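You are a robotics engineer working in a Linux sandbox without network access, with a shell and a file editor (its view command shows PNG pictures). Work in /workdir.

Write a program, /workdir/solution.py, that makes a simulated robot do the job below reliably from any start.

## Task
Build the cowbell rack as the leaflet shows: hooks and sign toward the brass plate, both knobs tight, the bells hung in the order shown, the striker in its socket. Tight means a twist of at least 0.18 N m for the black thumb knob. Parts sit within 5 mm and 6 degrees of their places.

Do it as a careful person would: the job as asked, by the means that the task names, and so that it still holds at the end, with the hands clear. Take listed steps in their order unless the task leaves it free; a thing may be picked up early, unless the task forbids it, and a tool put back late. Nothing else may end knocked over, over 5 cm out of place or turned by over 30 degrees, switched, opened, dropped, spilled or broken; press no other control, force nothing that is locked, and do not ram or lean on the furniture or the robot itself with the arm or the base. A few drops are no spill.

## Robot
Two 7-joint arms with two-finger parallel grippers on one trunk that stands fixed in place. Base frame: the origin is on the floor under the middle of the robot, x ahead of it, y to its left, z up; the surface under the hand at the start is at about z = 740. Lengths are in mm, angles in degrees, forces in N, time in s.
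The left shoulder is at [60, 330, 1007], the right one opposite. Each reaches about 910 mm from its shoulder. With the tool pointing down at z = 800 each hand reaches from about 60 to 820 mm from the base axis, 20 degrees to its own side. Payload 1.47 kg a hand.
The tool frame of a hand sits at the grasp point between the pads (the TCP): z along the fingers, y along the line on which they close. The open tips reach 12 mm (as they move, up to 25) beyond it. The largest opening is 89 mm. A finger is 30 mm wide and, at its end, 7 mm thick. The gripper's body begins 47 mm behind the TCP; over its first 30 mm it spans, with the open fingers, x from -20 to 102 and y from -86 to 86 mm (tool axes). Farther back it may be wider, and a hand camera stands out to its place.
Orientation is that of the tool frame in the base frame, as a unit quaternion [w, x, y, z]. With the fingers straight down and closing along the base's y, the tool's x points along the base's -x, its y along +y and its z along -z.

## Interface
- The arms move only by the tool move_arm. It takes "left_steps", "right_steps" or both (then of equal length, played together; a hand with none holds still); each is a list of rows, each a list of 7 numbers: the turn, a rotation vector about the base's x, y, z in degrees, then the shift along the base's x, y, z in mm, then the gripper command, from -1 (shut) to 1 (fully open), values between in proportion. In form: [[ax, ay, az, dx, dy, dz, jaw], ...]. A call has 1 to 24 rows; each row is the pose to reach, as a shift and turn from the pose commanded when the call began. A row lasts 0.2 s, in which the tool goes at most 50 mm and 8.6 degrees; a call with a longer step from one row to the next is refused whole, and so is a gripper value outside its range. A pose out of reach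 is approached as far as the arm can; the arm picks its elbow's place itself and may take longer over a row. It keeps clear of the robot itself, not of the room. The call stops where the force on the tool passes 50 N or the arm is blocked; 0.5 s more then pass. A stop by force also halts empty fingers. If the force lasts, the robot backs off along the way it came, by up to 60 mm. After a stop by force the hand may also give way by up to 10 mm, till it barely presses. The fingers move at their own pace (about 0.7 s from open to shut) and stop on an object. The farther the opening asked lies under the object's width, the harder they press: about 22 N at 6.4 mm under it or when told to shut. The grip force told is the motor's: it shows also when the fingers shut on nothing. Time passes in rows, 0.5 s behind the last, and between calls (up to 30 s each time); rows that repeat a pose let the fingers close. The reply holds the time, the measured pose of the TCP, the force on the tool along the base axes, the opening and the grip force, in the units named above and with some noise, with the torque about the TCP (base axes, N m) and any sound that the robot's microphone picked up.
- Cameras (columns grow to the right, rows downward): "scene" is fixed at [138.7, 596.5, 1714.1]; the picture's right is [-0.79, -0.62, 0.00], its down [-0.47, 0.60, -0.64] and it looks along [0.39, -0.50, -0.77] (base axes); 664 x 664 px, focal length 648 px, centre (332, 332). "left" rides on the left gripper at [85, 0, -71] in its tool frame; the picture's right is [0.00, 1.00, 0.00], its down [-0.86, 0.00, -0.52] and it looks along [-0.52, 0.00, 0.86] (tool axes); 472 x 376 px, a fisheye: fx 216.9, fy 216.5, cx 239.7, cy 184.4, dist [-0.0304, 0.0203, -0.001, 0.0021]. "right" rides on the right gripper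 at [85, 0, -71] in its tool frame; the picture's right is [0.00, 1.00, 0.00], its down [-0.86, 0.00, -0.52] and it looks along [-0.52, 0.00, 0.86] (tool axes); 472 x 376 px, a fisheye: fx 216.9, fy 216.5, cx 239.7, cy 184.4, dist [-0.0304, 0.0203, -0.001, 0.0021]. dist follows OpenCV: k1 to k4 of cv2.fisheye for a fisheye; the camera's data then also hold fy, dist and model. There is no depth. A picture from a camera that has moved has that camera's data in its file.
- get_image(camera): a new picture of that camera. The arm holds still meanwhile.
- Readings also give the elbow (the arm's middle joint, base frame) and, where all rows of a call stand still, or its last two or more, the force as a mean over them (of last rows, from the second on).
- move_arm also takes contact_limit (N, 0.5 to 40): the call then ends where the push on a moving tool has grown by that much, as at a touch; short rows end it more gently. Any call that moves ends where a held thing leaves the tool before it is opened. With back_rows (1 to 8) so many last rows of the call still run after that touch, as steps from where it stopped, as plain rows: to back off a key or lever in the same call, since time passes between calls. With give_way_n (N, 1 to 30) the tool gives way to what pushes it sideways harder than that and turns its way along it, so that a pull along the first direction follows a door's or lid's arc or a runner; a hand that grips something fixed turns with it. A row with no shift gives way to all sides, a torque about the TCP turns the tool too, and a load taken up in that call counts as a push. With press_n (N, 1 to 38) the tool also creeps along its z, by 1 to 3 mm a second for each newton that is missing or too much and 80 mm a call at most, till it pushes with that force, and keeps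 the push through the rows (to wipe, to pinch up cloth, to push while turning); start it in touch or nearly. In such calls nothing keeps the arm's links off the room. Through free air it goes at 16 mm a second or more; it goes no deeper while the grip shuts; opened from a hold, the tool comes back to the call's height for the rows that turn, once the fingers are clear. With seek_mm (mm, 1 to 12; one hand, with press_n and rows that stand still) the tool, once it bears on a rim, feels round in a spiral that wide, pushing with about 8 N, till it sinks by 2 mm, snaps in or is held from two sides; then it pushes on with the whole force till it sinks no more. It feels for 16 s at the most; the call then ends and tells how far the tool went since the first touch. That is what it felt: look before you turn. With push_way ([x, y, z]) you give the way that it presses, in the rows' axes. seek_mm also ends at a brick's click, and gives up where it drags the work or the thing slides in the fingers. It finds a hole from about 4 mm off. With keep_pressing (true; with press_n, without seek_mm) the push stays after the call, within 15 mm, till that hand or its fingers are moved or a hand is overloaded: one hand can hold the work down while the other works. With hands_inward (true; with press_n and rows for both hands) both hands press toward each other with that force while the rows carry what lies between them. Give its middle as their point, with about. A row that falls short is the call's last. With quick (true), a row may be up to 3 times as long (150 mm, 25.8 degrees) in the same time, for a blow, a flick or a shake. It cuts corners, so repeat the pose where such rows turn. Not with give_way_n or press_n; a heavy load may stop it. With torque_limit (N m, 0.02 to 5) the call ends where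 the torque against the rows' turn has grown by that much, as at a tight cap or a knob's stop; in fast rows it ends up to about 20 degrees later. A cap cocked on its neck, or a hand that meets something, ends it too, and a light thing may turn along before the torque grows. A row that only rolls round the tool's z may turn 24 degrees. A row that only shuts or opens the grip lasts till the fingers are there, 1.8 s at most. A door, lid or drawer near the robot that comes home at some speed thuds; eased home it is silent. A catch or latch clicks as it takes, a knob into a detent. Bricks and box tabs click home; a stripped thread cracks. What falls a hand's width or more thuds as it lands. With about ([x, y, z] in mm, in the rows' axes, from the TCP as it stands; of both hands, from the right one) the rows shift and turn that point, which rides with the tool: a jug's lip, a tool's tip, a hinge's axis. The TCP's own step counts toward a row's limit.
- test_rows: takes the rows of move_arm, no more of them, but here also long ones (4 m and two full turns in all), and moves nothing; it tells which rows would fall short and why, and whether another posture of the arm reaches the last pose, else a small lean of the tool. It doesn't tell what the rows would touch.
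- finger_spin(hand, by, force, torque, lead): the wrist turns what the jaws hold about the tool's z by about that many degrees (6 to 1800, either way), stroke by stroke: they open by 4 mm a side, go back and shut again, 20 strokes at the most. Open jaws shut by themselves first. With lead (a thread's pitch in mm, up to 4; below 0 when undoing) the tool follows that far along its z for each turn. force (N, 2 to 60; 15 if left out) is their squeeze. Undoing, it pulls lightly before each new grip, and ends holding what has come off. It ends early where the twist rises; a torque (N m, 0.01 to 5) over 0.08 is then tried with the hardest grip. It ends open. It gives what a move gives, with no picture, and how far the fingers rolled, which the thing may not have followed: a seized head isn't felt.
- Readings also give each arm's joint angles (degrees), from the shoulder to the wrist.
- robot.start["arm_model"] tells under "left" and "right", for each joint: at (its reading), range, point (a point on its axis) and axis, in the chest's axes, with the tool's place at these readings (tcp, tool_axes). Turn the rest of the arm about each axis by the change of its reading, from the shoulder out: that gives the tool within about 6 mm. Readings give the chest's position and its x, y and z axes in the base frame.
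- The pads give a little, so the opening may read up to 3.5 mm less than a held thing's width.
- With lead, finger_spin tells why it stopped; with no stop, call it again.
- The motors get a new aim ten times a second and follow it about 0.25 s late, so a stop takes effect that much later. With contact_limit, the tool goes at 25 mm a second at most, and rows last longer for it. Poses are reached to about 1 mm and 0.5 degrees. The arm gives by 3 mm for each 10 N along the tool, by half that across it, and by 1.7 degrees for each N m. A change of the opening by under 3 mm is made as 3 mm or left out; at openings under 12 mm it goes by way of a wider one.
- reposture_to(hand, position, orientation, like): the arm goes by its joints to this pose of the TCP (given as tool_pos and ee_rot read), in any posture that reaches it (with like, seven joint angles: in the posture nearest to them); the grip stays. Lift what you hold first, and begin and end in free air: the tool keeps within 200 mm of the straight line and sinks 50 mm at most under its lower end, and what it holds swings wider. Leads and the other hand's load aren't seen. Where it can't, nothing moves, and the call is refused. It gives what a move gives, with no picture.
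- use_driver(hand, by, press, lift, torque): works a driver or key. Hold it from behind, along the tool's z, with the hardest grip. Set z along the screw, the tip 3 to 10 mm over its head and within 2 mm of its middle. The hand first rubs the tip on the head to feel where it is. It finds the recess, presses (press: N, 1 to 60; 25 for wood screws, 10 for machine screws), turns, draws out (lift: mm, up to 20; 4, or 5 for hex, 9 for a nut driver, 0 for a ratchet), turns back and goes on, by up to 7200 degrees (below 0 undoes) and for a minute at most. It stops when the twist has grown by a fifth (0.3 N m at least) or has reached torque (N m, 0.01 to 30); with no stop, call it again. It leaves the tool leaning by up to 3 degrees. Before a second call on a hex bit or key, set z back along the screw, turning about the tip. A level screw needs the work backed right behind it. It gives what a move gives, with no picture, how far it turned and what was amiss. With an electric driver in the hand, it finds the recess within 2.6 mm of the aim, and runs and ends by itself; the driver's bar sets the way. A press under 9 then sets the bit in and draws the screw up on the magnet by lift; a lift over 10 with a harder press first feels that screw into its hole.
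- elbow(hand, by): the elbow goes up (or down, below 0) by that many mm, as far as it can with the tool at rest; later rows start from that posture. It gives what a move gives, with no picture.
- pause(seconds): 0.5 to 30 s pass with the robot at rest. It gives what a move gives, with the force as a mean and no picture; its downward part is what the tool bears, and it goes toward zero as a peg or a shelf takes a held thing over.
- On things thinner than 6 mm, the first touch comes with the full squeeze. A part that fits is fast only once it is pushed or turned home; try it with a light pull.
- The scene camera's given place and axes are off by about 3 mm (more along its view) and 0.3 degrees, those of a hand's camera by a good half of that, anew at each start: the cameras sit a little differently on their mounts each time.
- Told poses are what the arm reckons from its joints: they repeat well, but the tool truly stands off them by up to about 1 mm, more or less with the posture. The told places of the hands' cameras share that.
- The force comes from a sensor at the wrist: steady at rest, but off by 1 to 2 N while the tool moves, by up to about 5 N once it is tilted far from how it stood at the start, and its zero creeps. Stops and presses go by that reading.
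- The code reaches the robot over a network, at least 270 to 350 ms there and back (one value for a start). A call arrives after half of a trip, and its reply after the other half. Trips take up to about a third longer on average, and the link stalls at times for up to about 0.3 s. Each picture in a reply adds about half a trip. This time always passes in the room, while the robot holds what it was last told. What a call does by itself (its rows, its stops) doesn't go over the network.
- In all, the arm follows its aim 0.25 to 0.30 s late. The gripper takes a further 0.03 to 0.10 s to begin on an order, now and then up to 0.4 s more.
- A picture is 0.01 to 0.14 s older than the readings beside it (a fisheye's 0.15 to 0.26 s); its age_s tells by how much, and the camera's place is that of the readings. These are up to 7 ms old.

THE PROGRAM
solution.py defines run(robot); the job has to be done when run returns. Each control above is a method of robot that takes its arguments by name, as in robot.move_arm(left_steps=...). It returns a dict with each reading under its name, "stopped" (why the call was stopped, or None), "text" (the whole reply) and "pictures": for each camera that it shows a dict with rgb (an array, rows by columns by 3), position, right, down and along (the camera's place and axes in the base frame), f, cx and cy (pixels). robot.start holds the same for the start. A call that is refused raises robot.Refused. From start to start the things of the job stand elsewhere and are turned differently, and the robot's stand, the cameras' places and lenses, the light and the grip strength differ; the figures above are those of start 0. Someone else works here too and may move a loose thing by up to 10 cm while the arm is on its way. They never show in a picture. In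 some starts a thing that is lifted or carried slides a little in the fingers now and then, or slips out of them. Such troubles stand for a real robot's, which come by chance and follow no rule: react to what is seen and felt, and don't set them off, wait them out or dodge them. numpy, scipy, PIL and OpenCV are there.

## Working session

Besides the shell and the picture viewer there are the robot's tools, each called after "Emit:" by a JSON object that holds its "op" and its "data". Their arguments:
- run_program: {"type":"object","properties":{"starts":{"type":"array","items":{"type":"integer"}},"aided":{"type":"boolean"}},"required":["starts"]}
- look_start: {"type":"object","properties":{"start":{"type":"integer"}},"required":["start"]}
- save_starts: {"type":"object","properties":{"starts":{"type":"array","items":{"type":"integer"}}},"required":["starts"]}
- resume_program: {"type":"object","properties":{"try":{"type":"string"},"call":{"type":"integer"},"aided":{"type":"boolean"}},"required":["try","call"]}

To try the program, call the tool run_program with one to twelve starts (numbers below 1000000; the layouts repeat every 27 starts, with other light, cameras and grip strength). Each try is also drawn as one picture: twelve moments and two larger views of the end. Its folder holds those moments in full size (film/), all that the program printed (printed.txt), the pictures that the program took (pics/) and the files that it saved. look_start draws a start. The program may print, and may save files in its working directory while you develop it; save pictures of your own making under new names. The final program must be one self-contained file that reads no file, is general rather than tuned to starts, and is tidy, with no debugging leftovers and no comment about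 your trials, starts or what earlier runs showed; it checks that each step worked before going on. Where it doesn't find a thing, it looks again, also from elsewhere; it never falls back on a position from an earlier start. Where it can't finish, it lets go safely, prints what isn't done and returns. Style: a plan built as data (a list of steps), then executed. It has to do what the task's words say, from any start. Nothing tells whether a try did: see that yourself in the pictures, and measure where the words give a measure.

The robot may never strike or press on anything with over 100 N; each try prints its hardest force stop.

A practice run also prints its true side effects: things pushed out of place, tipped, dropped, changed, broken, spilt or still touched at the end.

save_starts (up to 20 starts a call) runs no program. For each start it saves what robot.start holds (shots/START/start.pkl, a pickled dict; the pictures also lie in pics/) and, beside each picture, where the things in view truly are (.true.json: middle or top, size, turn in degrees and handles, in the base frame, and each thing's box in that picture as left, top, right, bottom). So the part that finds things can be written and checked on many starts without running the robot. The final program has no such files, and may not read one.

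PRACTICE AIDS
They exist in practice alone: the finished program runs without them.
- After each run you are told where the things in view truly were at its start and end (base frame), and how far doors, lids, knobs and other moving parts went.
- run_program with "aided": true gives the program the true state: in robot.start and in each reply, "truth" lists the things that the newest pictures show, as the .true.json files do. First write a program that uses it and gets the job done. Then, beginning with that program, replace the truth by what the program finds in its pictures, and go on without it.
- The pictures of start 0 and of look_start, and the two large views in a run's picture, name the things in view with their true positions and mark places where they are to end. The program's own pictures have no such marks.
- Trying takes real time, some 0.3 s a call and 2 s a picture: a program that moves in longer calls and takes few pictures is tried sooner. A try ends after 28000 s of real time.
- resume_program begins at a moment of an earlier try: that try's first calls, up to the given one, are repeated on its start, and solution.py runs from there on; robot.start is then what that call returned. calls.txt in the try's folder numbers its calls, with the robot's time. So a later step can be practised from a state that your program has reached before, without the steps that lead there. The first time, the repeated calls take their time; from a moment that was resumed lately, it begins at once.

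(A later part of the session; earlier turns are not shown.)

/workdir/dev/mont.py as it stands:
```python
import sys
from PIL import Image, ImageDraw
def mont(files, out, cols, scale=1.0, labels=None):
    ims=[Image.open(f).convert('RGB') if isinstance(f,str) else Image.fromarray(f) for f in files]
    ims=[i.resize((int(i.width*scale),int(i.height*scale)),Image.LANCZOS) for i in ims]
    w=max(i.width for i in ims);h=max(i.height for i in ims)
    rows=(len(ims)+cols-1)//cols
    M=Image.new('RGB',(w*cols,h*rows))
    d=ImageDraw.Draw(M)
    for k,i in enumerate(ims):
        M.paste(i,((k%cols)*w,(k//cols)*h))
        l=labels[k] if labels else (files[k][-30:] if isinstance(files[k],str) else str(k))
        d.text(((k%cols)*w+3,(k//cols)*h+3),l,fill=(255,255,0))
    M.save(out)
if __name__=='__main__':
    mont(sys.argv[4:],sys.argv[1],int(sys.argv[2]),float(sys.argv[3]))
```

```bash
cd /workdir; ls runs/003_start0 runs/003_start0/*; head -c 7000 runs/003_start0/printed.txt | cut -c1-1500; head -12 runs/003_start0/calls.txt | cut -c1-300
```

```text
runs/003_start0/calls.txt
runs/003_start0/film.png
runs/003_start0/log.pkl
runs/003_start0/printed.txt
runs/003_start0/solution.py

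runs/003_start0:
calls.txt
film
film.png
log.pkl
pics
printed.txt
solution.py

runs/003_start0/film:
00_0s.png
01_5s.png
02_14s.png
03_19s.png
04_26s.png
05_31s.png
06_40s.png
07_46s.png
08_49s.png
09_54s.png
10_64s.png
11_64s.png

runs/003_start0/pics:
000_left.json
000_left.png
000_right.json
000_right.png
000_scene.json
000_scene.png
003_right.json
003_right.png
007_right.json
007_right.png
010_right.json
010_right.png
016_right.json
016_right.png
017_scene.json
017_scene.png
023_right.json
023_right.png
029_right.json
029_right.png
034_right.json
034_right.png
037_right.json
037_right.png
040_right.json
040_right.png
044_right.json
044_right.png
045_scene.json
045_scene.png
053_left.json
053_left.png
054_scene.json
054_scene.png
059_left.json
059_left.png
066_left.json
066_left.png
069_left.json
069_left.png
070_scene.json
070_scene.png
/workdir/runs/003_start0 ['.link', 'solution.py', 'printed.txt', 'pics'] True 3.13.15 (main, Aug  5 2026, 12:25:43) [GCC 15.3.0] ['Refused', 'start']
[{'name': 'slate rack base', 'centre': [676.0, 18.0, 765.0], 'size': [390.0, 125.0, 50.0], 'yaw': -76.0, 'tilt': 0, 'foot_top_z': [740.0, 790.0]}, {'name': 'oak post', 'centre': [595.0, 310.0, 840.0], 'size': [22.0, 22.0, 177.0], 'yaw': -76.0, 'tilt': 0, 'foot_top_z': [752.0, 929.0]}, {'name': 'oak post', 'centre': [712.0, 339.0, 840.0], 'size': [22.0, 22.0, 177.0], 'yaw': -76.0, 'tilt': 0, 'foot_top_z': [752.0, 929.0]}, {'name': 'hook beam', 'centre': [503.0, 40.0, 753.0], 'size': [380.0, 71.0, 27.0], 'yaw': -89.0, 'tilt': 0, 'foot_top_z': [740.0, 767.0]}, {'name': 'supper sign', 'centre': [653.0, 428.0, 765.0], 'size': [140.0, 12.0, 50.0], 'yaw': 24.0, 'tilt': 0, 'foot_top_z': [740.0, 790.0]}, {'name': 'red cowbell', 'centre': [648.0, -310.0, 782.0], 'size': [63.0, 43.0, 83.0], 'yaw':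 14.0, 'tilt': 0, 'foot_top_z': [740.0, 823.0]}, {'name': 'yellow cowbell', 'centre': [547.0, -309.0, 778.0], 'size': [56.0, 38.0, 77.0], 'yaw': 171.0, 'tilt': 0, 'foot_top_z': [740.0, 817.0]}, {'name': 'green cowbell', 'centre': [455.0, -298.0, 776.0], 'size': [49.0, 34.0, 71.0], 'yaw': -166.0, 'tilt': 0, 'foot_top_z': [740.0, 811.0]}, {'name': 'white cowbell', 'centre': [757.0, -388.0, 773.0], 'size': [44.0, 30.0, 66.0], 'yaw': -171.0, 'tilt': 0, 'foot_top_z': [740.0, 806.0]}, {'name': 'bell striker', 'centre': [653.0, 325.0, 805.0], 'size': [24.0, 24.0, 106.0], 'yaw': -76.0, 'tilt': 0, 'foot_top_z': [752.0, 858.0]}, {'name': 'black thumb knob', 'centre': [417.0, 69.0, 751.0], 'size': [28.0, 
TEST every row is in reach
right [ 513. -303.  907.] -> [512.7, -304.7, 907.4] [80.9, 5.6, -78.9, 125.9, 7.2, 53.4, -172.3] None []
taken
t: 2.2
left_tool_pos: [344.9, 611.1, 1070.7]
left_ee_rot: [0.0, 0.001, 1.0, 0.001]
left_wrist_force: [0.0, 0.3, 0.3]
left_torque: [-0.05, 0.01, 0.0]
left_grip_width: 88.9
left_grasp_force: 0.0
left_joint angles: [-53.8, -15.5, 7.9, 115.7, 2.1, 79.5, 133.4]
left_elbow: [49.1, 302.8, 1303.0]
right_tool_pos: [512.7, -304.7, 907.4]
right_ee_rot: [-0.002, 0.087, 0.996, 0.002]
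right_wrist_force: [0.1, -0.1, 0.0]
right_torque: [0.0, 0.01, -0.02]
right_grip_width: 88.9
right_grasp_force: 0.0
right_joint angles: [80.9, 5.6, -78.9, 125.9, 7.2, 53.4, -172.3]
right_elbow: [117.1, -300.0, 1297.8]
right joints allow a turn about the tool's z of: [360.0, -50.0]
chest position: [-0.2, 0.1, 1006.8]
chest axes: [[1.0, -0.0001, 0.0001], [0.0001, 1.0, 0.0], [-0.0001, 0.0, 1.0]]
{'stopped': None, 'taken': '', 'truth': [{'name': 'slate rack base', 'centre': [676.0, 18.0, 765.0], 'size': [390.0, 125.0, 50.0], 'yaw': -76.0, 'tilt': 0, 'foot_top_z': [740.0, 790.0]}, {'name': 'oak post', 'centre': [595.0, 310.0, 840.0], 'size': [22.0, 22.0, 177.0], 'yaw': -76.0, 'tilt': 0, 'foot_top_z': [752.0, 929.0]}, {'name': 'oak post', 'centre': [712.0, 339.0, 840.0], 'size': [22.0, 22.0, 177.0], 'yaw': -76.0, 'tilt': 0, 'foot_top_z': [752.0, 929.0]}, {'name': 'hook beam', 'centre': [503.0, 40.0, 753.0], 'size': [380.0, 71.0, 27.0], 'yaw': -89.0, 'tilt': 0, 'foot_top_z': [740.0, 767.0]}, {'name': 'supper sign', 'centre': [653.0, 428.0, 765.0], 'size': [140.0, 12.0, 50.0], 'yaw': 24.0, 'tilt': 0, 'foot_top_z': [740.0, 790.0]}, {'name': 'red cowbell', 'centre': [648.0, -310.0, 782.0], 'size': [63.0, 43.0, 83.0], 'yaw': 14.0, 'tilt': 0, 'foot_top_z': [740.0, 823.0]}, {'name': 'yellow cowbell', 'centre': [547.0, -309.0, 778.0], 'size': [56.0, 38.0, 77.0], 'yaw': 171.0, 'tilt': 0, 'foot_top_z': [740.0, 817.0]}, {'name': 'green cowbell', 'centre': [455.0, -298.0, 776.0], 'size': [49.0, 34.0, 71.0], 'yaw': -166.0, 'tilt': 0, 'foot_top_z': [740.0, 811.0]}, {'name': 'white cowbell', 'centre': [757.0, -388.0, 773.0], 'size': [44.0, 30.0, 66.0], 'yaw': -171.0, 'tilt': 0, 'foot_top_z': [740.0, 806.0]}, {'name': 'bell striker', 'centre': [653.0, 325.0, 805.0], 'size': [24.0, 24.0, 106.0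], 'yaw': -76.0, 'tilt': 0, 'foot_top_z': [752.0, 858.0]}, {'name': 'black thumb knob', 'centre
TEST every row is in reach
right [ 453. -295.  855.] -> [453.1, -293.3, 854.9] [70.1, -9.4, -64.6, 141.6, -13.0, 43.3, -104.7] None []
TEST every row is in reach
right [ 547. -306.  855.] -> [547.6, -305.9, 854.6] [60.5, 23.7, -61.2, 120.6, 26.9, 51.0, -106.2] None []
TEST every row is in reach
right [ 600 -310  900] -> [599.8, -309.6, 900.4] [57.2, 33.9, -65.7, 104.9, 34.4, 64.1, -65.8] None []
TEST every row is in reach
right [ 651. -309.  865.] -> [652.0, -310.2, 865.0] [47.8, 47.8, -62.5, 92.0, 44.9, 68.4, -34.4] None []
TEST every row is in reach
right [ 600 -200  930] -> [599.2, -198.5, 929.9] [61.7, 29.1, -57.8, 99.5, 26.5, 66.0, -94.0] None []
TEST every row is in reach
right [ 699. -137.  845.] -> [700.2, -137.0, 845.4] [41.3, 55.2, -42.9, 66.2, 36.2, 71.5, -99.9] None []
TEST every row is in reach
right [ 560 -100  930] -> [558.9, -99.9, 930.0] [57.9, 21.0, -38.1, 100.9, 14.2, 63.2, -164.8] None []
TEST every row is in reach
right [ 697. -140.  845.] -> [697.2, -139.2, 846.2] [35.0, 49.8, -29.7, 69.1, 24.2, 67.1, -175.0] None []
TEST every row is in reach
right [641.  18. 897.] -> [642.0, 15.4, 896.4] [46.1, 49.7, -28.3, 59.8, 22.0, 74.8, -159.1] None []
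right [641.  18. 897.] -> [640.7, 18.9, 896.2] [45.9, 50.5, -28.0, 58.2, 21.9, 75.9, -158.5] None []
TEST every row is in reach
right [468.  40. 887.] -> [468.1, 39.8, 886.9] [70.6, 22.9, -32.1, 104.6, 14.3, 56.5, -147.4] None []
TEST every row is in reach
right [497. -50. 818.] -> [496.6, -49.5, 817.5] [63.5, 24.6, -32.7, 115.5, 18.6, 45.1, -160.3] None []
TEST every row is in reach
right [467. -50. 814.] -> [467.2, -50.4, 813.6] [99.6, 23.3, -60.3, 142.9, -9.5, 3.0, -125.4] None []
TEST every row is in reach
right [ 450 -250 1000] -> [449.9, -249.5, 1000.0] [160.3, 17.3, -151.6, 127.0, 8.4, 68.3, -175.5] None []
TEST every row is in reach
left [ 500  500 1050] -> [500.3, 500.2, 1050.5] [-38.8, -1.5, 17.4, 104.8, 0.4, 76.6, 98.5] None []
TEST every row is in reach
left [ 644.  374. 1003.] -> [644.3, 373.7, 1001.8] [-23.2, 23.9, 24.5, 81.9, -9.9, 76.5, 101.7] None []
TEST every row is in reach
left [761. 482. 822.] -> [762.0, 482.6, 824.2] [-17.9, 68.3, 17.6, 35.0, -16.6, 78.0, 92.3] None []
left [761. 482. 822.] -> [760.3, 481.8, 819.4] [-17.8, 67.9, 17.4, 36.5, -16.9, 77.2, 92.7] None []
left [761. 482. 822.] -> [761.2, 482.6, 821.4] [-18.1, 67.8, 17.6, 36.4, -16.6, 77.2, 92.5] None []
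TEST every row is in reach
left [ 650  450 1020] -> [649.4, 449.6, 1020.9] [-40.8,
1 0.2 s test_rows
2 2.2 s move_arm
3 2.5 s get_image
4 3.0 s test_rows
5 5.3 s move_arm
6 5.6 s get_image
7 6.1 s test_rows
8 7.8 s move_arm
9 8.2 s get_image
10 8.7 s test_rows
11 10.8 s move_arm
12 11.1 s test_rows
```

View /workdir/runs/003_start0/film.png

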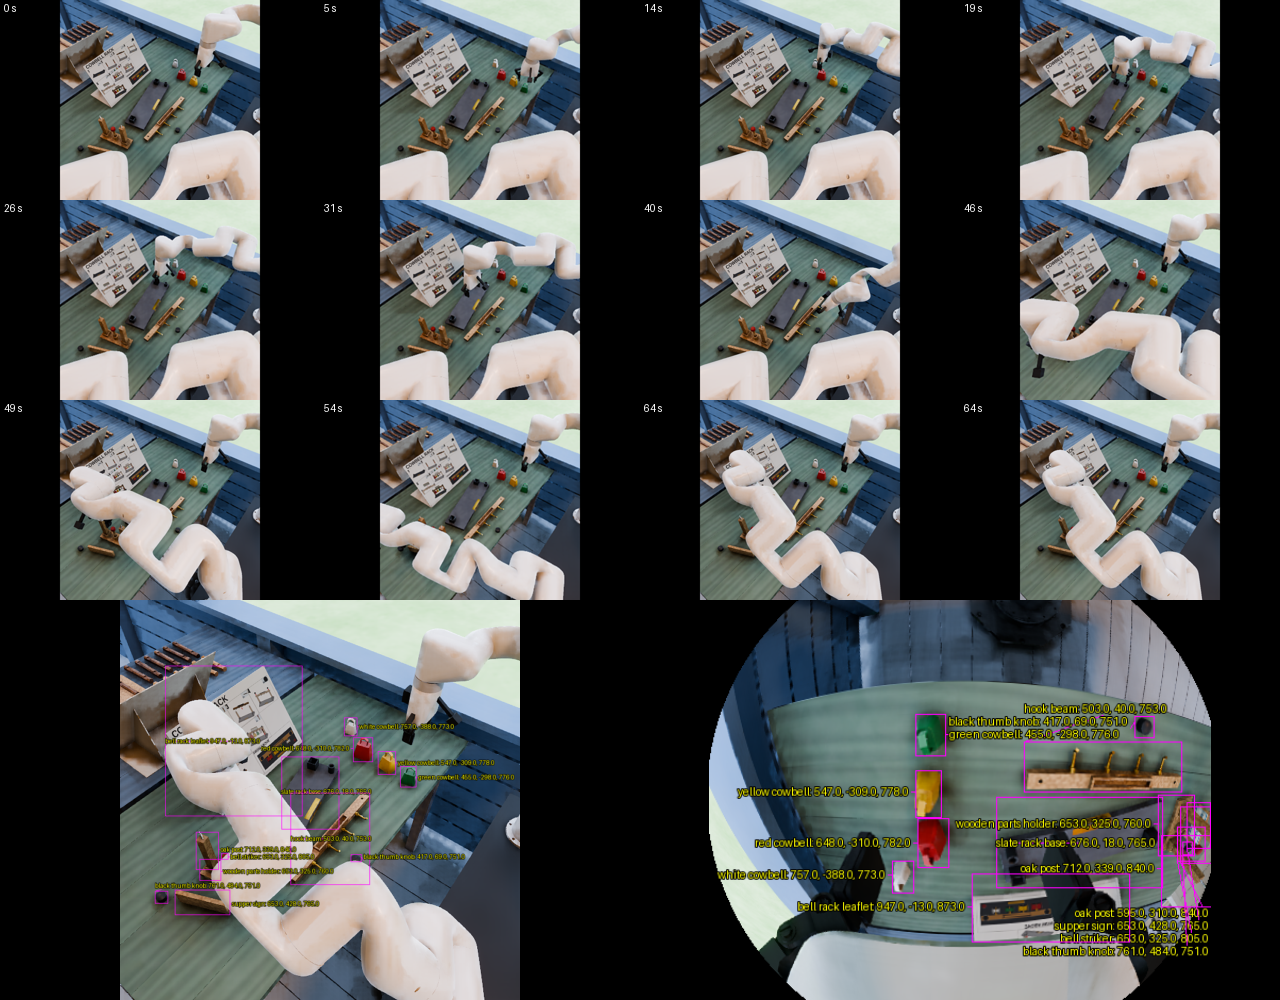

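```bash
cd /workdir; P=runs/003_start0/pics; python3 dev/mont.py v/a.png 2 2 $P/{007,010,016,023}_right.png;  python3 dev/mont.py v/b.png 2 2 $P/{029,034,040,044}_right.png; python3 dev/mont.py v/c.png 2 2 $P/{053,059,066,069}_left.png
```

```text
(no output)
```

View /workdir/v/a.png

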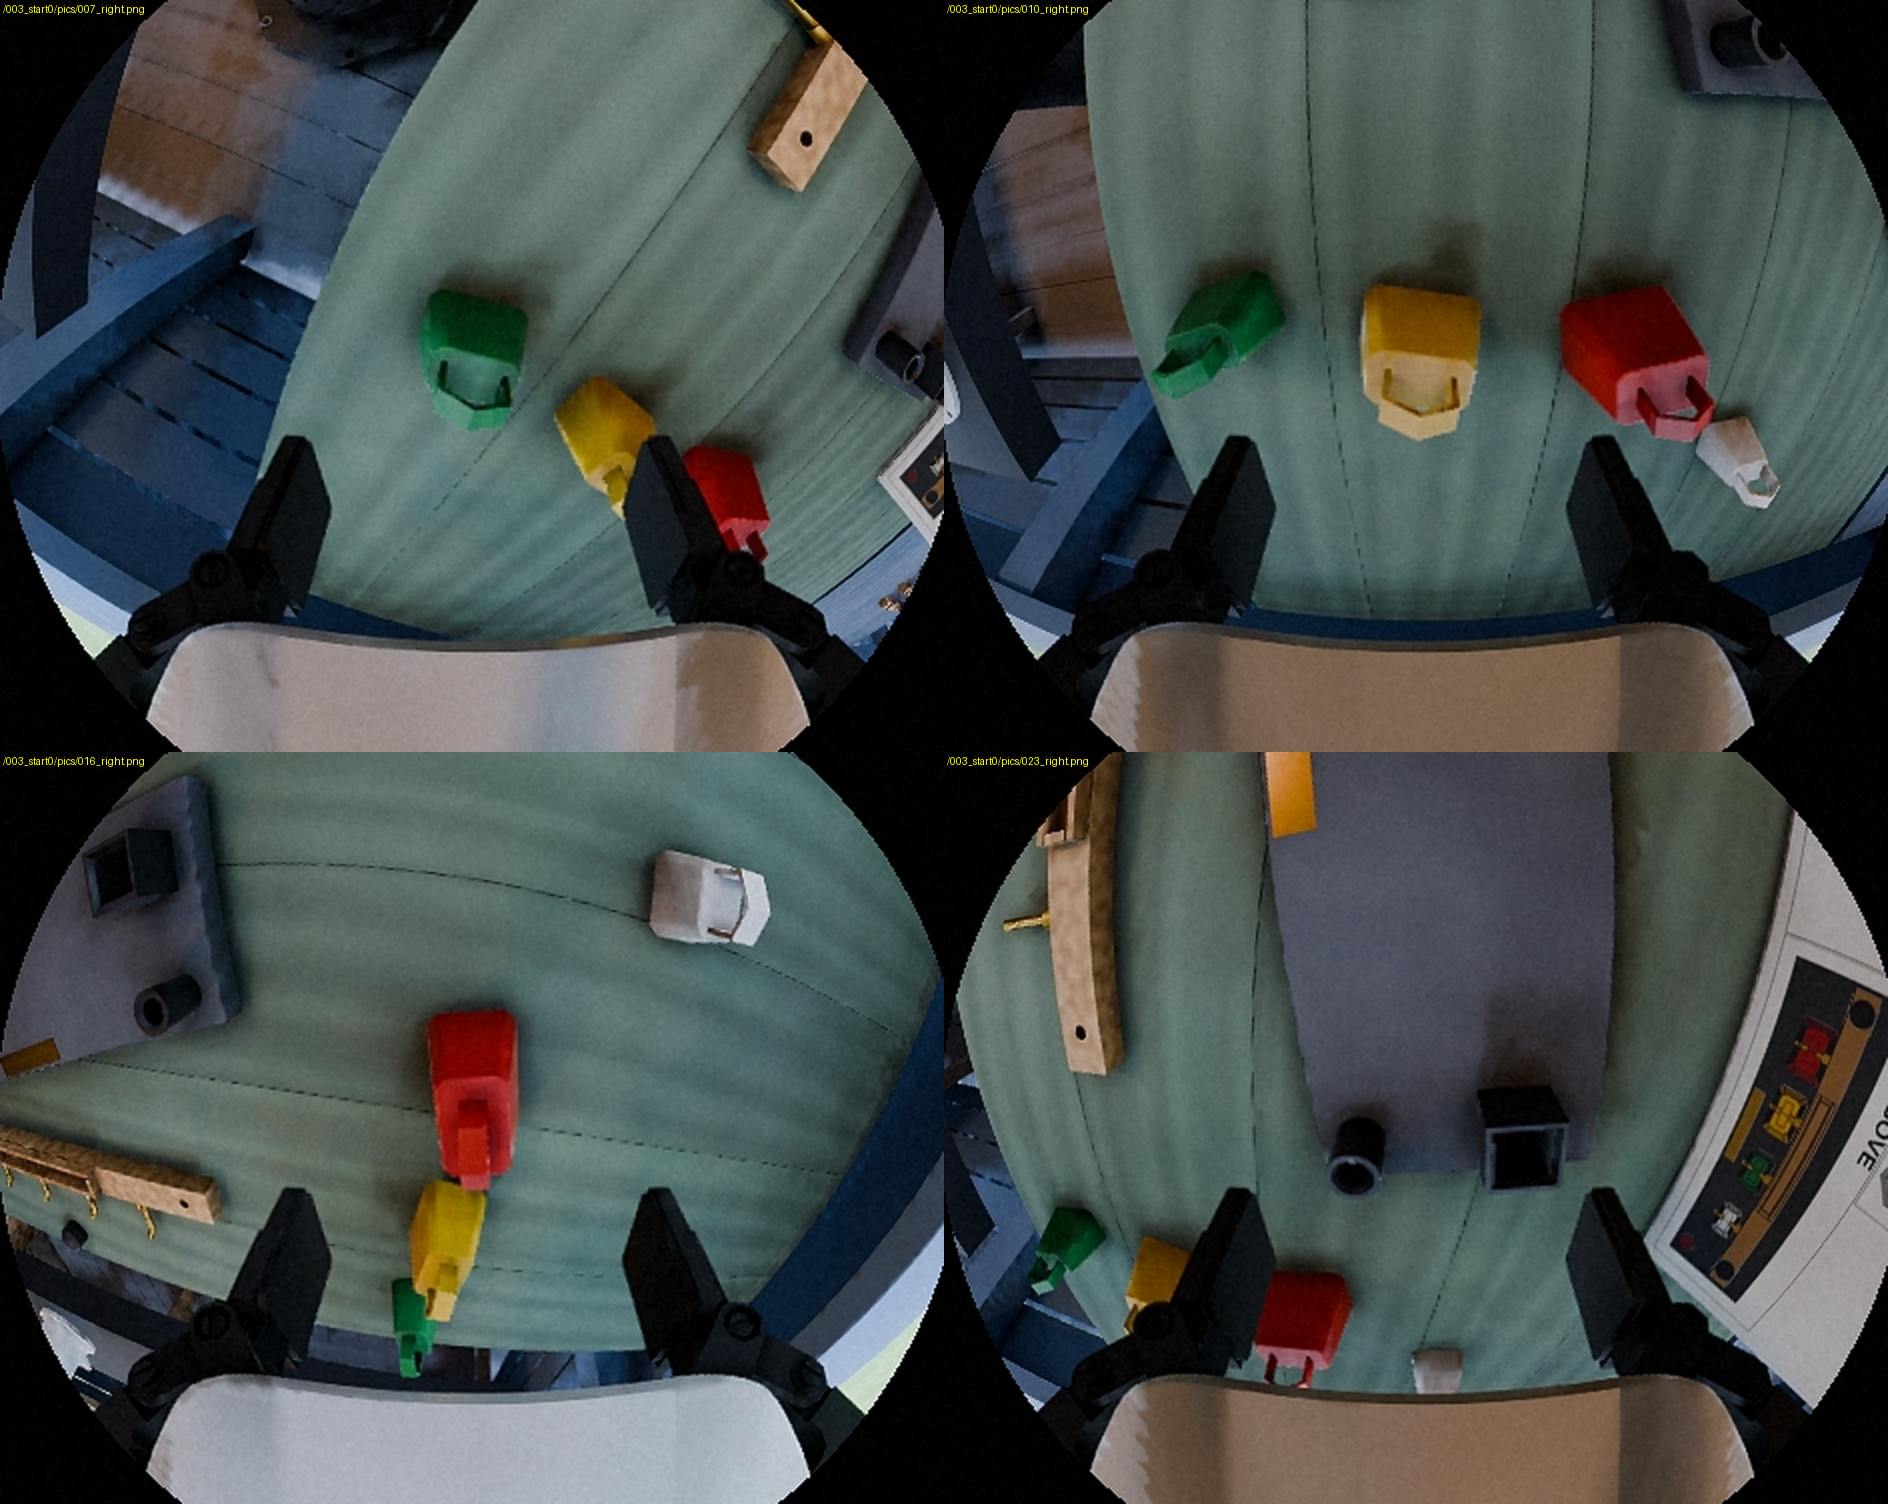

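View /workdir/v/b.png

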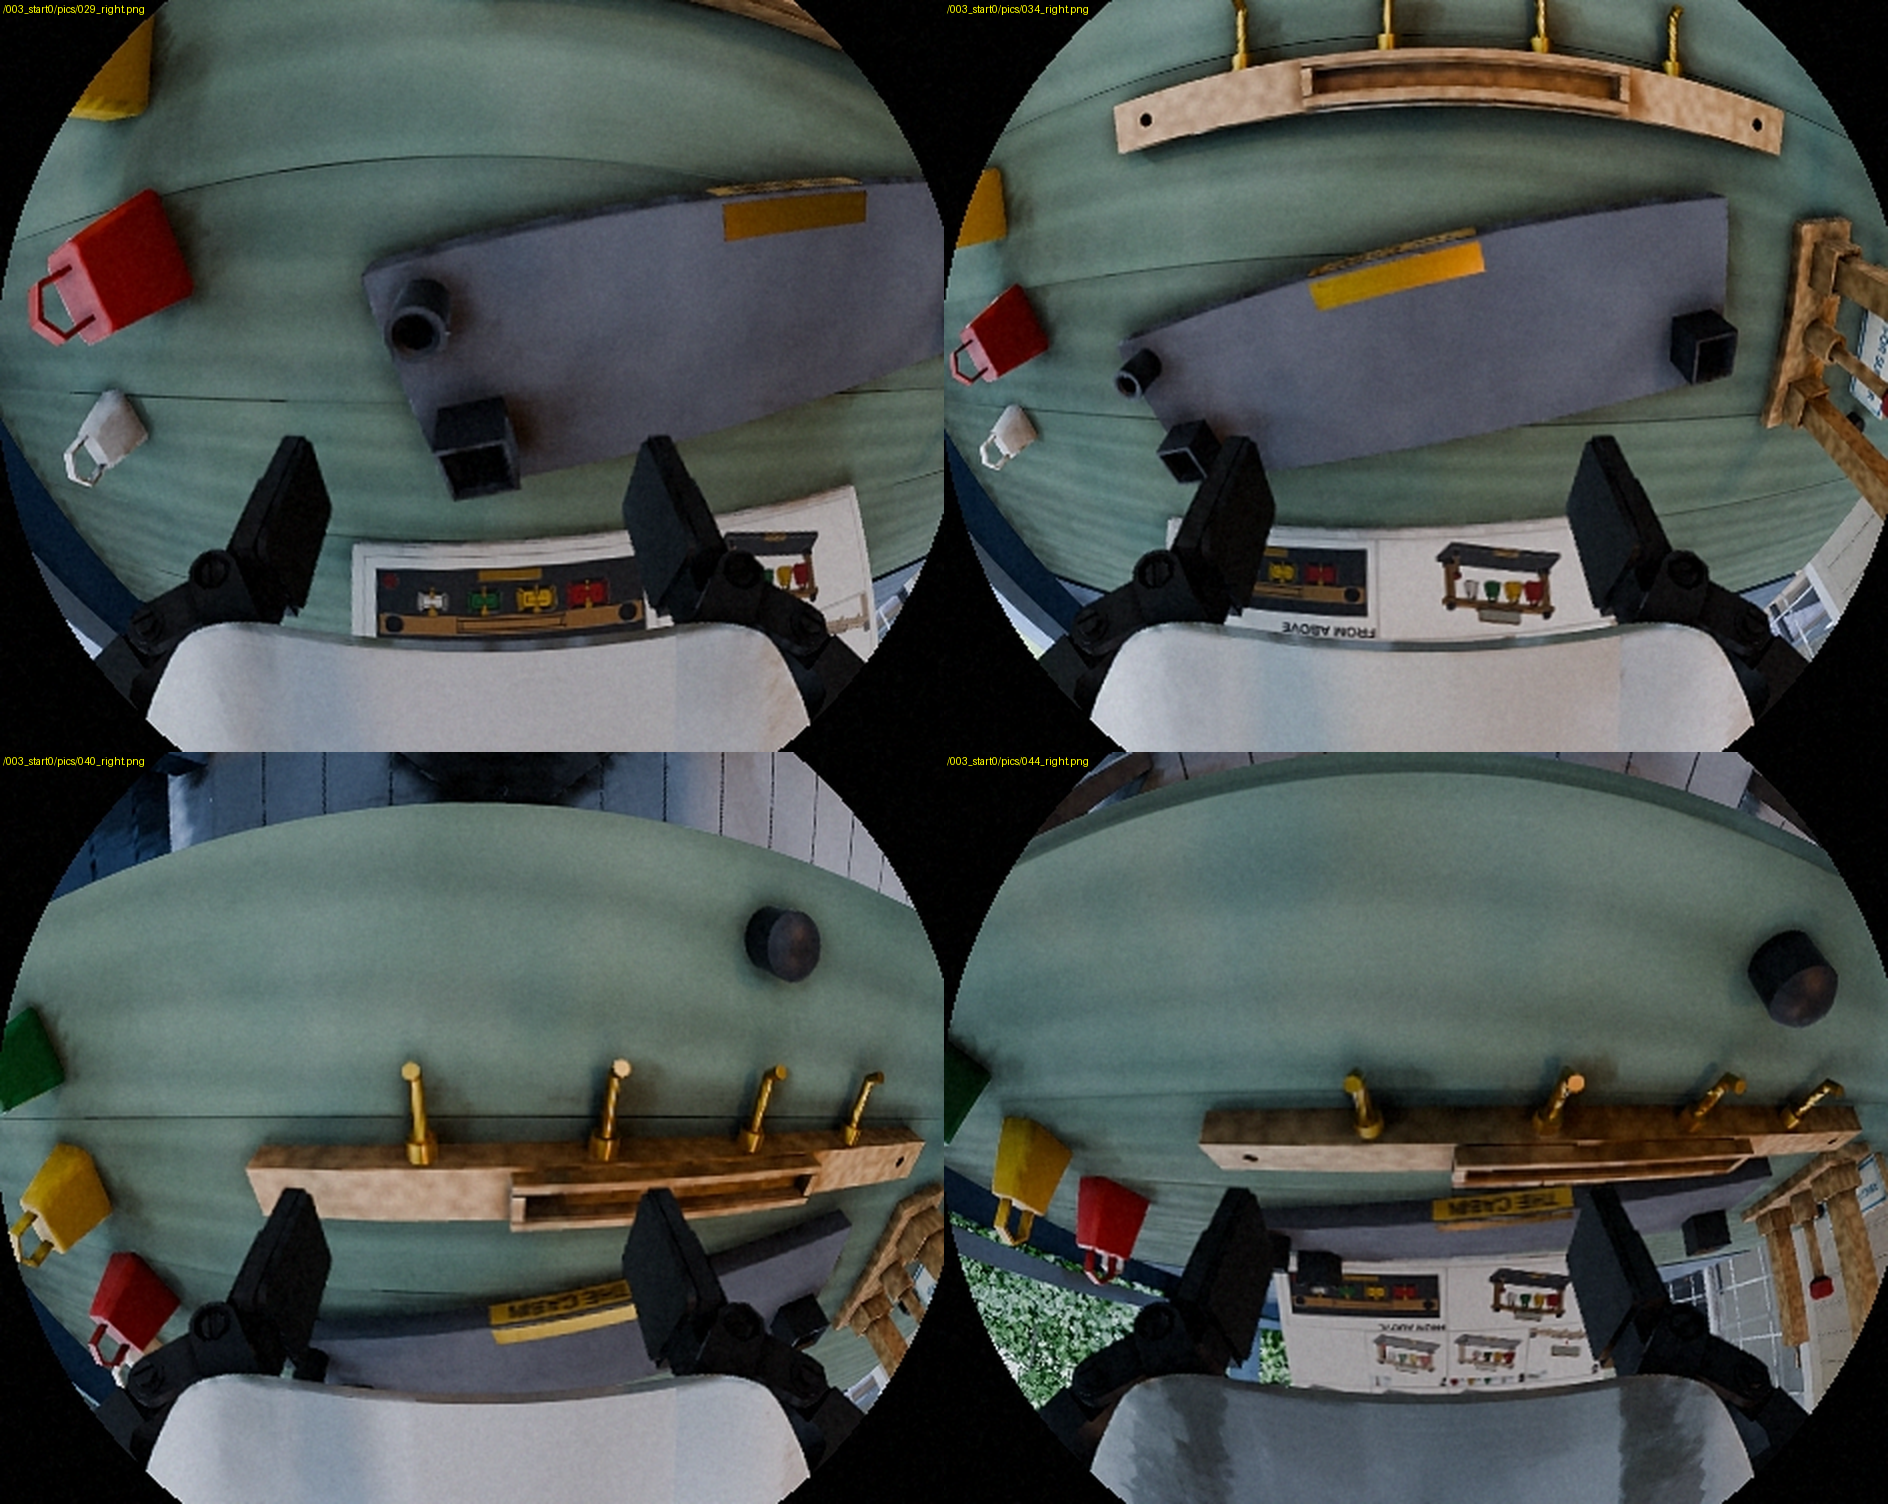

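View /workdir/v/c.png

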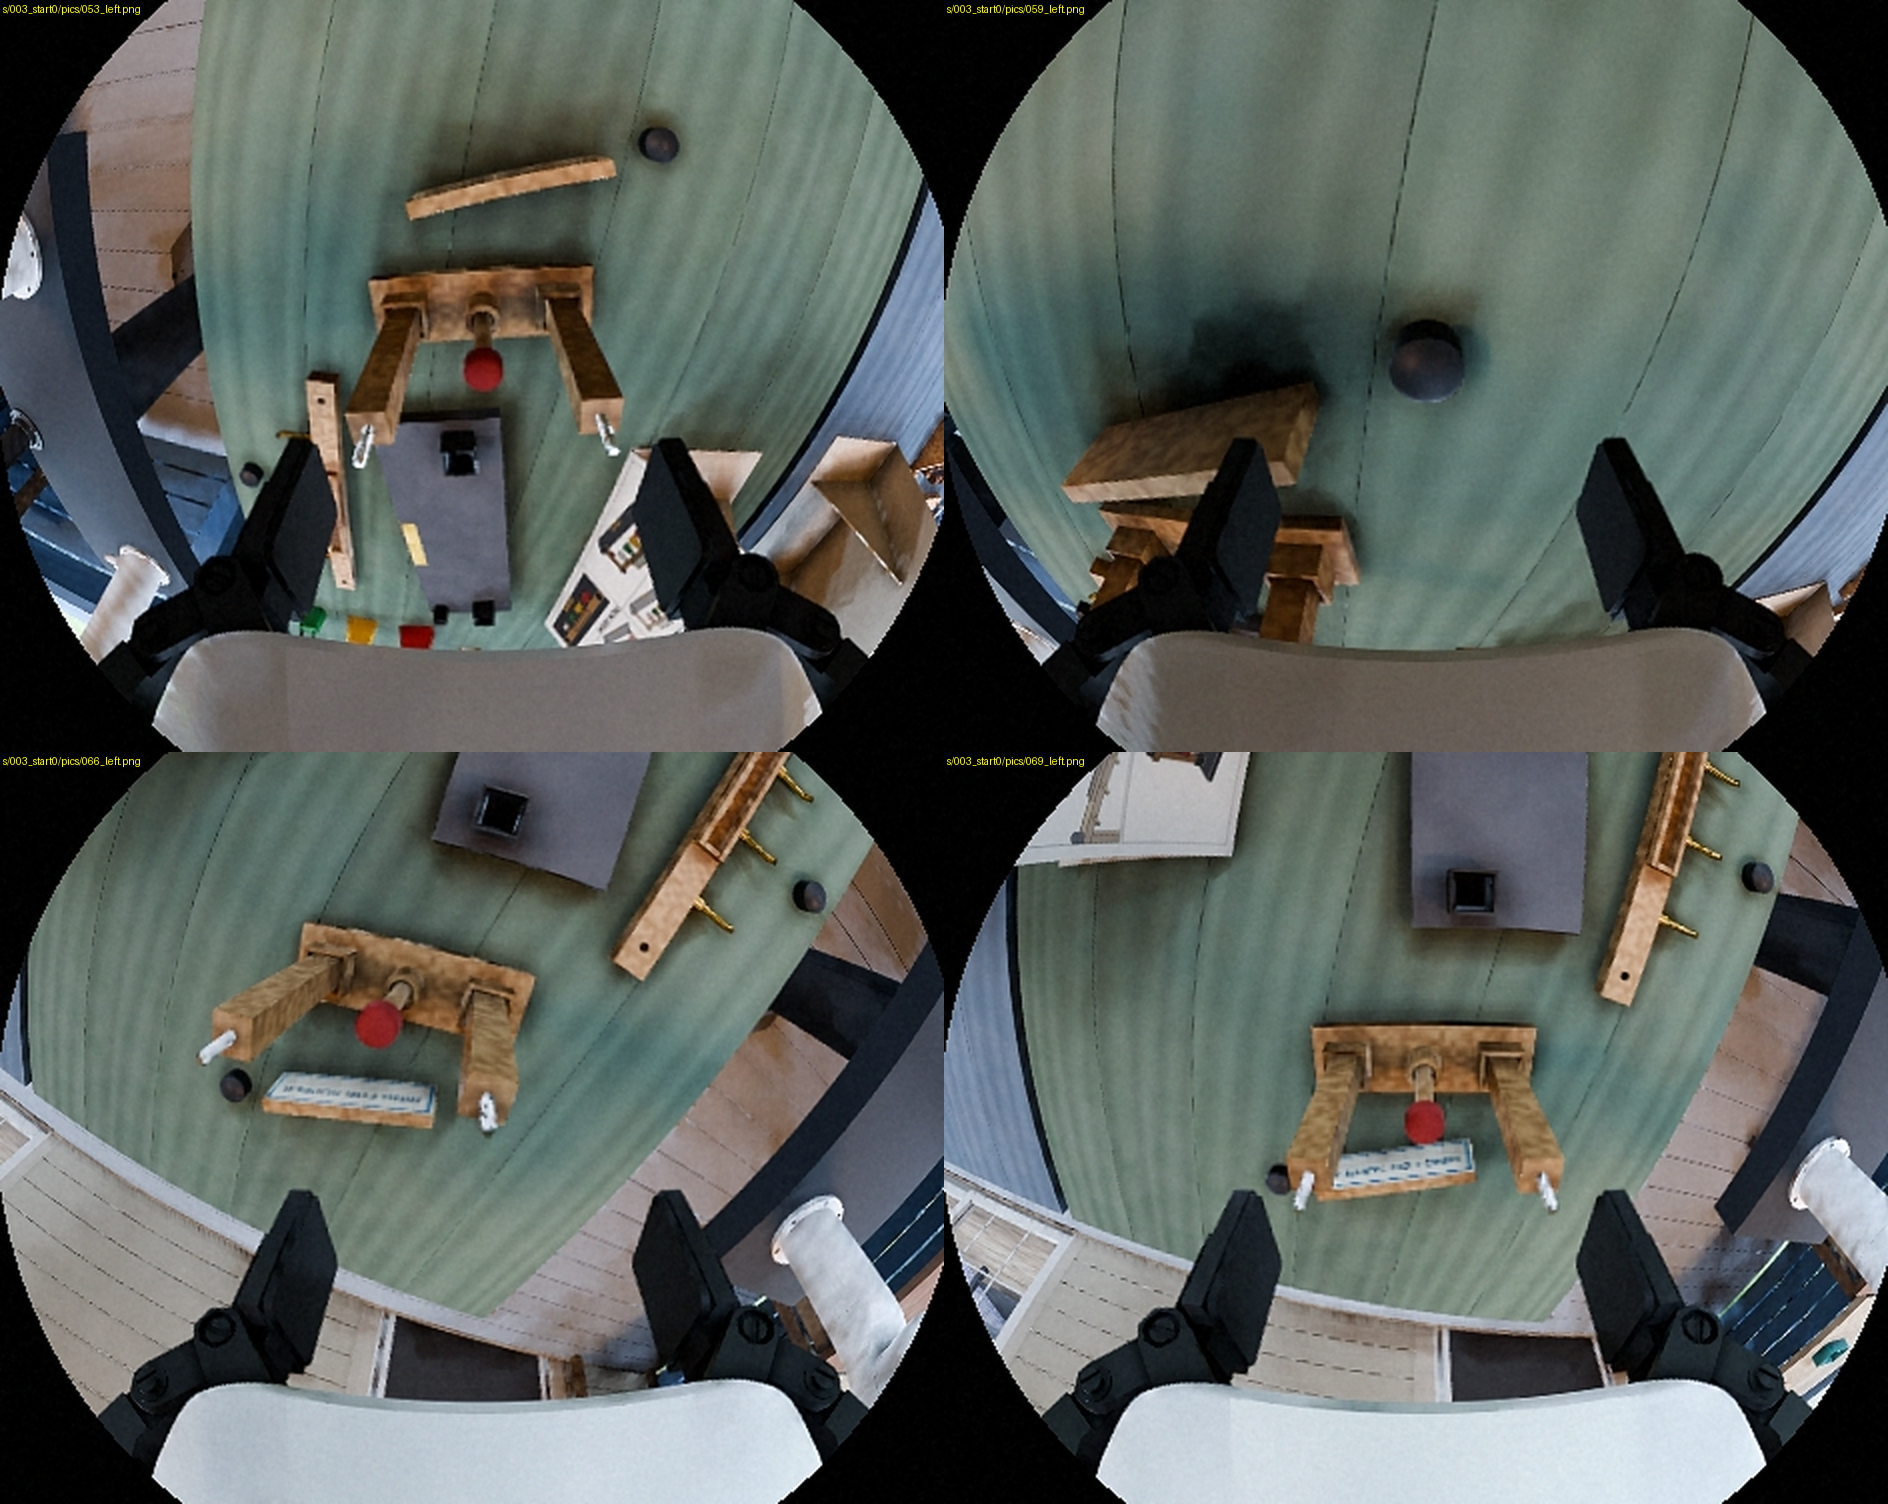

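```bash
cd /workdir; cat > dev/geo.py <<'E'
import numpy as np, cv2
from scipy.spatial.transform import Rotation

# ---------------------------------------------------------------- geometry

def turn(vector):
    """Rotation matrix of a rotation vector in degrees."""
    return cv2.Rodrigues(np.radians(np.asarray(vector, float)))[0]


def turn_of(matrix):
    """Rotation vector in degrees of a rotation matrix or a pose."""
    return Rotation.from_matrix(matrix[:3, :3]).as_rotvec(degrees=True)


def pose(at=(0, 0, 0), axes=None):
    """4 x 4 pose from a place and a rotation matrix."""
    result = np.eye(4)
    result[:3, 3] = at
    if axes is not None:
        result[:3, :3] = axes
    return result


def standing(x, y, z, yaw=0.0):
    return pose((x, y, z), turn((0, 0, yaw)))


def inverse(frame):
    return pose(-frame[:3, :3].T @ frame[:3, 3], frame[:3, :3].T)


def carry(frame, points):
    """Points given in a frame, in the frame's parent."""
    return np.asarray(points, float) @ frame[:3, :3].T + frame[:3, 3]


def shifted(frame, by):
    return pose(frame[:3, 3] + by, frame[:3, :3])


def unit(vectors):
    vectors = np.asarray(vectors, float)
    return vectors / np.maximum(np.linalg.norm(vectors, axis=-1, keepdims=True), 1e-9)


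def yaw_of(frame):
    return np.degrees(np.arctan2(frame[1, 0], frame[0, 0]))


def lean_of(frame):
    """Angle between a frame's z and the vertical."""
    return np.degrees(np.arccos(np.clip(frame[2, 2], -1, 1)))


def gap(a, b):
    """Distance and angle between two poses."""
    return np.linalg.norm(a[:3, 3] - b[:3, 3]), np.linalg.norm(turn_of(a[:3, :3] @ b[:3, :3].T))


def wrap(angle):
    return (angle + 180) % 360 - 180
E
cat > dev/util.py <<'E'
import sys,pickle,json,glob
sys.path.insert(0,'/workdir/dev')
from geo import *
from mont import mont
from PIL import Image
def proj(p,P):
    A=np.array([p['right'],p['down'],p['along']],float)
    q=(np.asarray(P,float)-p['position'])@A.T
    if 'dist' not in p: return np.stack([p['cx']+p['f']*q[...,0]/q[...,2],p['cy']+p['f']*q[...,1]/q[...,2]],-1)
    r=np.hypot(q[...,0],q[...,1]);t=np.arctan2(r,q[...,2]);k=p['dist'];t2=t*t
    s=t*(1+t2*(k[0]+t2*(k[1]+t2*(k[2]+t2*k[3]))))/np.maximum(r,1e-9)
    return np.stack([p['cx']+p['f']*q[...,0]*s,p['cy']+p['fy']*q[...,1]*s],-1)
def rect(p,F,xr,yr,s=4,grid=10,gamma=.7):
    xs=np.arange(xr[0],xr[1],1/s);ys=np.arange(yr[1],yr[0],-1/s)
    X,Y=np.meshgrid(xs,ys);P=carry(F,np.stack([X,Y,0*X],-1))
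    uv=proj(p,P).astype('f4')
    im=cv2.remap(p['rgb'],uv[...,0],uv[...,1],cv2.INTER_CUBIC)
    im=((im/255.)**gamma*255).astype('u1')
    for x in range(int(np.ceil(xr[0]/grid))*grid,xr[1],grid):
        for y in range(int(np.ceil(yr[0]/grid))*grid,yr[1],grid):
            cv2.circle(im,(int((x-xr[0])*s),int((yr[1]-y)*s)),2 if x%50==0 and y%50==0 else 1,(0,255,255),-1)
    return im
E
python3 - <<'E'
import sys; sys.path.insert(0,'dev')
from util import *
for s in range(6):
    d=pickle.load(open(f'shots/{s}/start.pkl','rb'))
    for h in ['left','right']:
        q=d[h+'_ee_rot'];T=pose(d[h+'_tool_pos'],Rotation.from_quat([*q[1:],q[0]]).as_matrix());p=d['pictures'][h]
        print(s,h,np.round(carry(inverse(T),p['position']),1),np.round(T[:3,:3].T@p['along'],4),np.round(T[:3,:3].T@p['right'],4),p['f'],p['cx'],p['cy'],p['dist'],p['rgb'].shape)
L=pickle.load(open('runs/003_start0/log.pkl','rb'))
P=[r['pictures'][c] for c,r in L]
print([(i,c) for i,(c,r) in enumerate(L)])
ims=[rect(P[7],standing(676,18,760,-76),(-210,210),(-80,80)),rect(P[6],standing(676,18,790,-76),(-210,210),(-80,80)),rect(P[8],standing(503,40,756,-89),(-210,210),(-60,60))]
Image.fromarray(np.vstack(ims)).save('v/a.png')
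E
```

```text
0 left [ 84.7  -0.9 -70.4] [-0.5173  0.001   0.8559] [ 1.0e-04  1.0e+00 -1.1e-03] 216.9 239.7 184.4 [-0.0304  0.0203 -0.001   0.0021] (376, 472, 3)
0 right [ 85.2  -1.1 -70.5] [-5.172e-01  8.000e-04  8.559e-01] [ 1.e-04  1.e+00 -8.e-04] 216.9 239.7 184.4 [-0.0304  0.0203 -0.001   0.0021] (376, 472, 3)
1 left [ 85.3  -1.  -70.5] [-0.5171  0.0013  0.8559] [ 1.e-03  1.e+00 -9.e-04] 216.9 239.7 184.4 [-0.0304  0.0203 -0.001   0.0021] (376, 472, 3)
1 right [ 85.6  -1.2 -70.2] [-5.177e-01  7.000e-04  8.556e-01] [ 1.e-03  1.e+00 -2.e-04] 216.9 239.7 184.4 [-0.0304  0.0203 -0.001   0.0021] (376, 472, 3)
2 left [ 85.4  -0.6 -70.3] [-5.153e-01 -3.000e-04  8.570e-01] [-2.e-04  1.e+00  2.e-04] 216.9 239.7 184.4 [-0.0304  0.0203 -0.001   0.0021] (376, 472, 3)
2 right [ 85.5  -0.6 -70.4] [-5.160e-01  5.000e-04  8.566e-01] [ 3.e-04  1.e+00 -4.e-04] 216.9 239.7 184.4 [-0.0304  0.0203 -0.001   0.0021] (376, 472, 3)
3 left [ 85.1   1.  -70.7] [-0.5157  0.0013  0.8568] [ 7.0e-04  1.0e+00 -1.1e-03] 216.9 239.7 184.4 [-0.0304  0.0203 -0.001   0.0021] (376, 472, 3)
3 right [ 84.9   0.9 -70.6] [-5.161e-01  5.000e-04  8.565e-01] [ 8.e-04  1.e+00 -1.e-04] 216.9 239.7 184.4 [-0.0304  0.0203 -0.001   0.0021] (376, 472, 3)
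4 left [ 85.    1.1 -70.2] [-5.165e-01 -4.000e-04  8.562e-01] [-1.3e-03  1.0e+00 -4.0e-04] 216.9 239.7 184.4 [-0.0304  0.0203 -0.001   0.0021] (376, 472, 3)
4 right [ 85.3   1.3 -70.7] [-5.158e-01  8.000e-04  8.567e-01] [-4.0e-04  1.0e+00 -1.1e-03] 216.9 239.7 184.4 [-0.0304  0.0203 -0.001   0.0021] (376, 472, 3)
5 left [ 84.8  -0.8 -70.6] [-5.176e-01  5.000e-04  8.557e-01] [1.7e-03 1.0e+00 5.0e-04] 216.9 239.7 184.4 [-0.0304  0.0203 -0.001   0.0021] (376, 472, 3)
5 right [ 84.6  -0.8 -70.2] [-5.175e-01 -6.000e-04  8.557e-01] [0.e+00 1.e+00 6.e-04] 216.9 239.7 184.4 [-0.0304  0.0203 -0.001   0.0021] (376, 472, 3)
[(0, 'right'), (1, 'right'), (2, 'right'), (3, 'right'), (4, 'scene'), (5, 'right'), (6, 'right'), (7, 'right'), (8, 'right'), (9, 'right'), (10, 'right'), (11, 'scene'), (12, 'left'), (13, 'scene'), (14, 'left'), (15, 'left'), (16, 'left'), (17, 'scene')]
```

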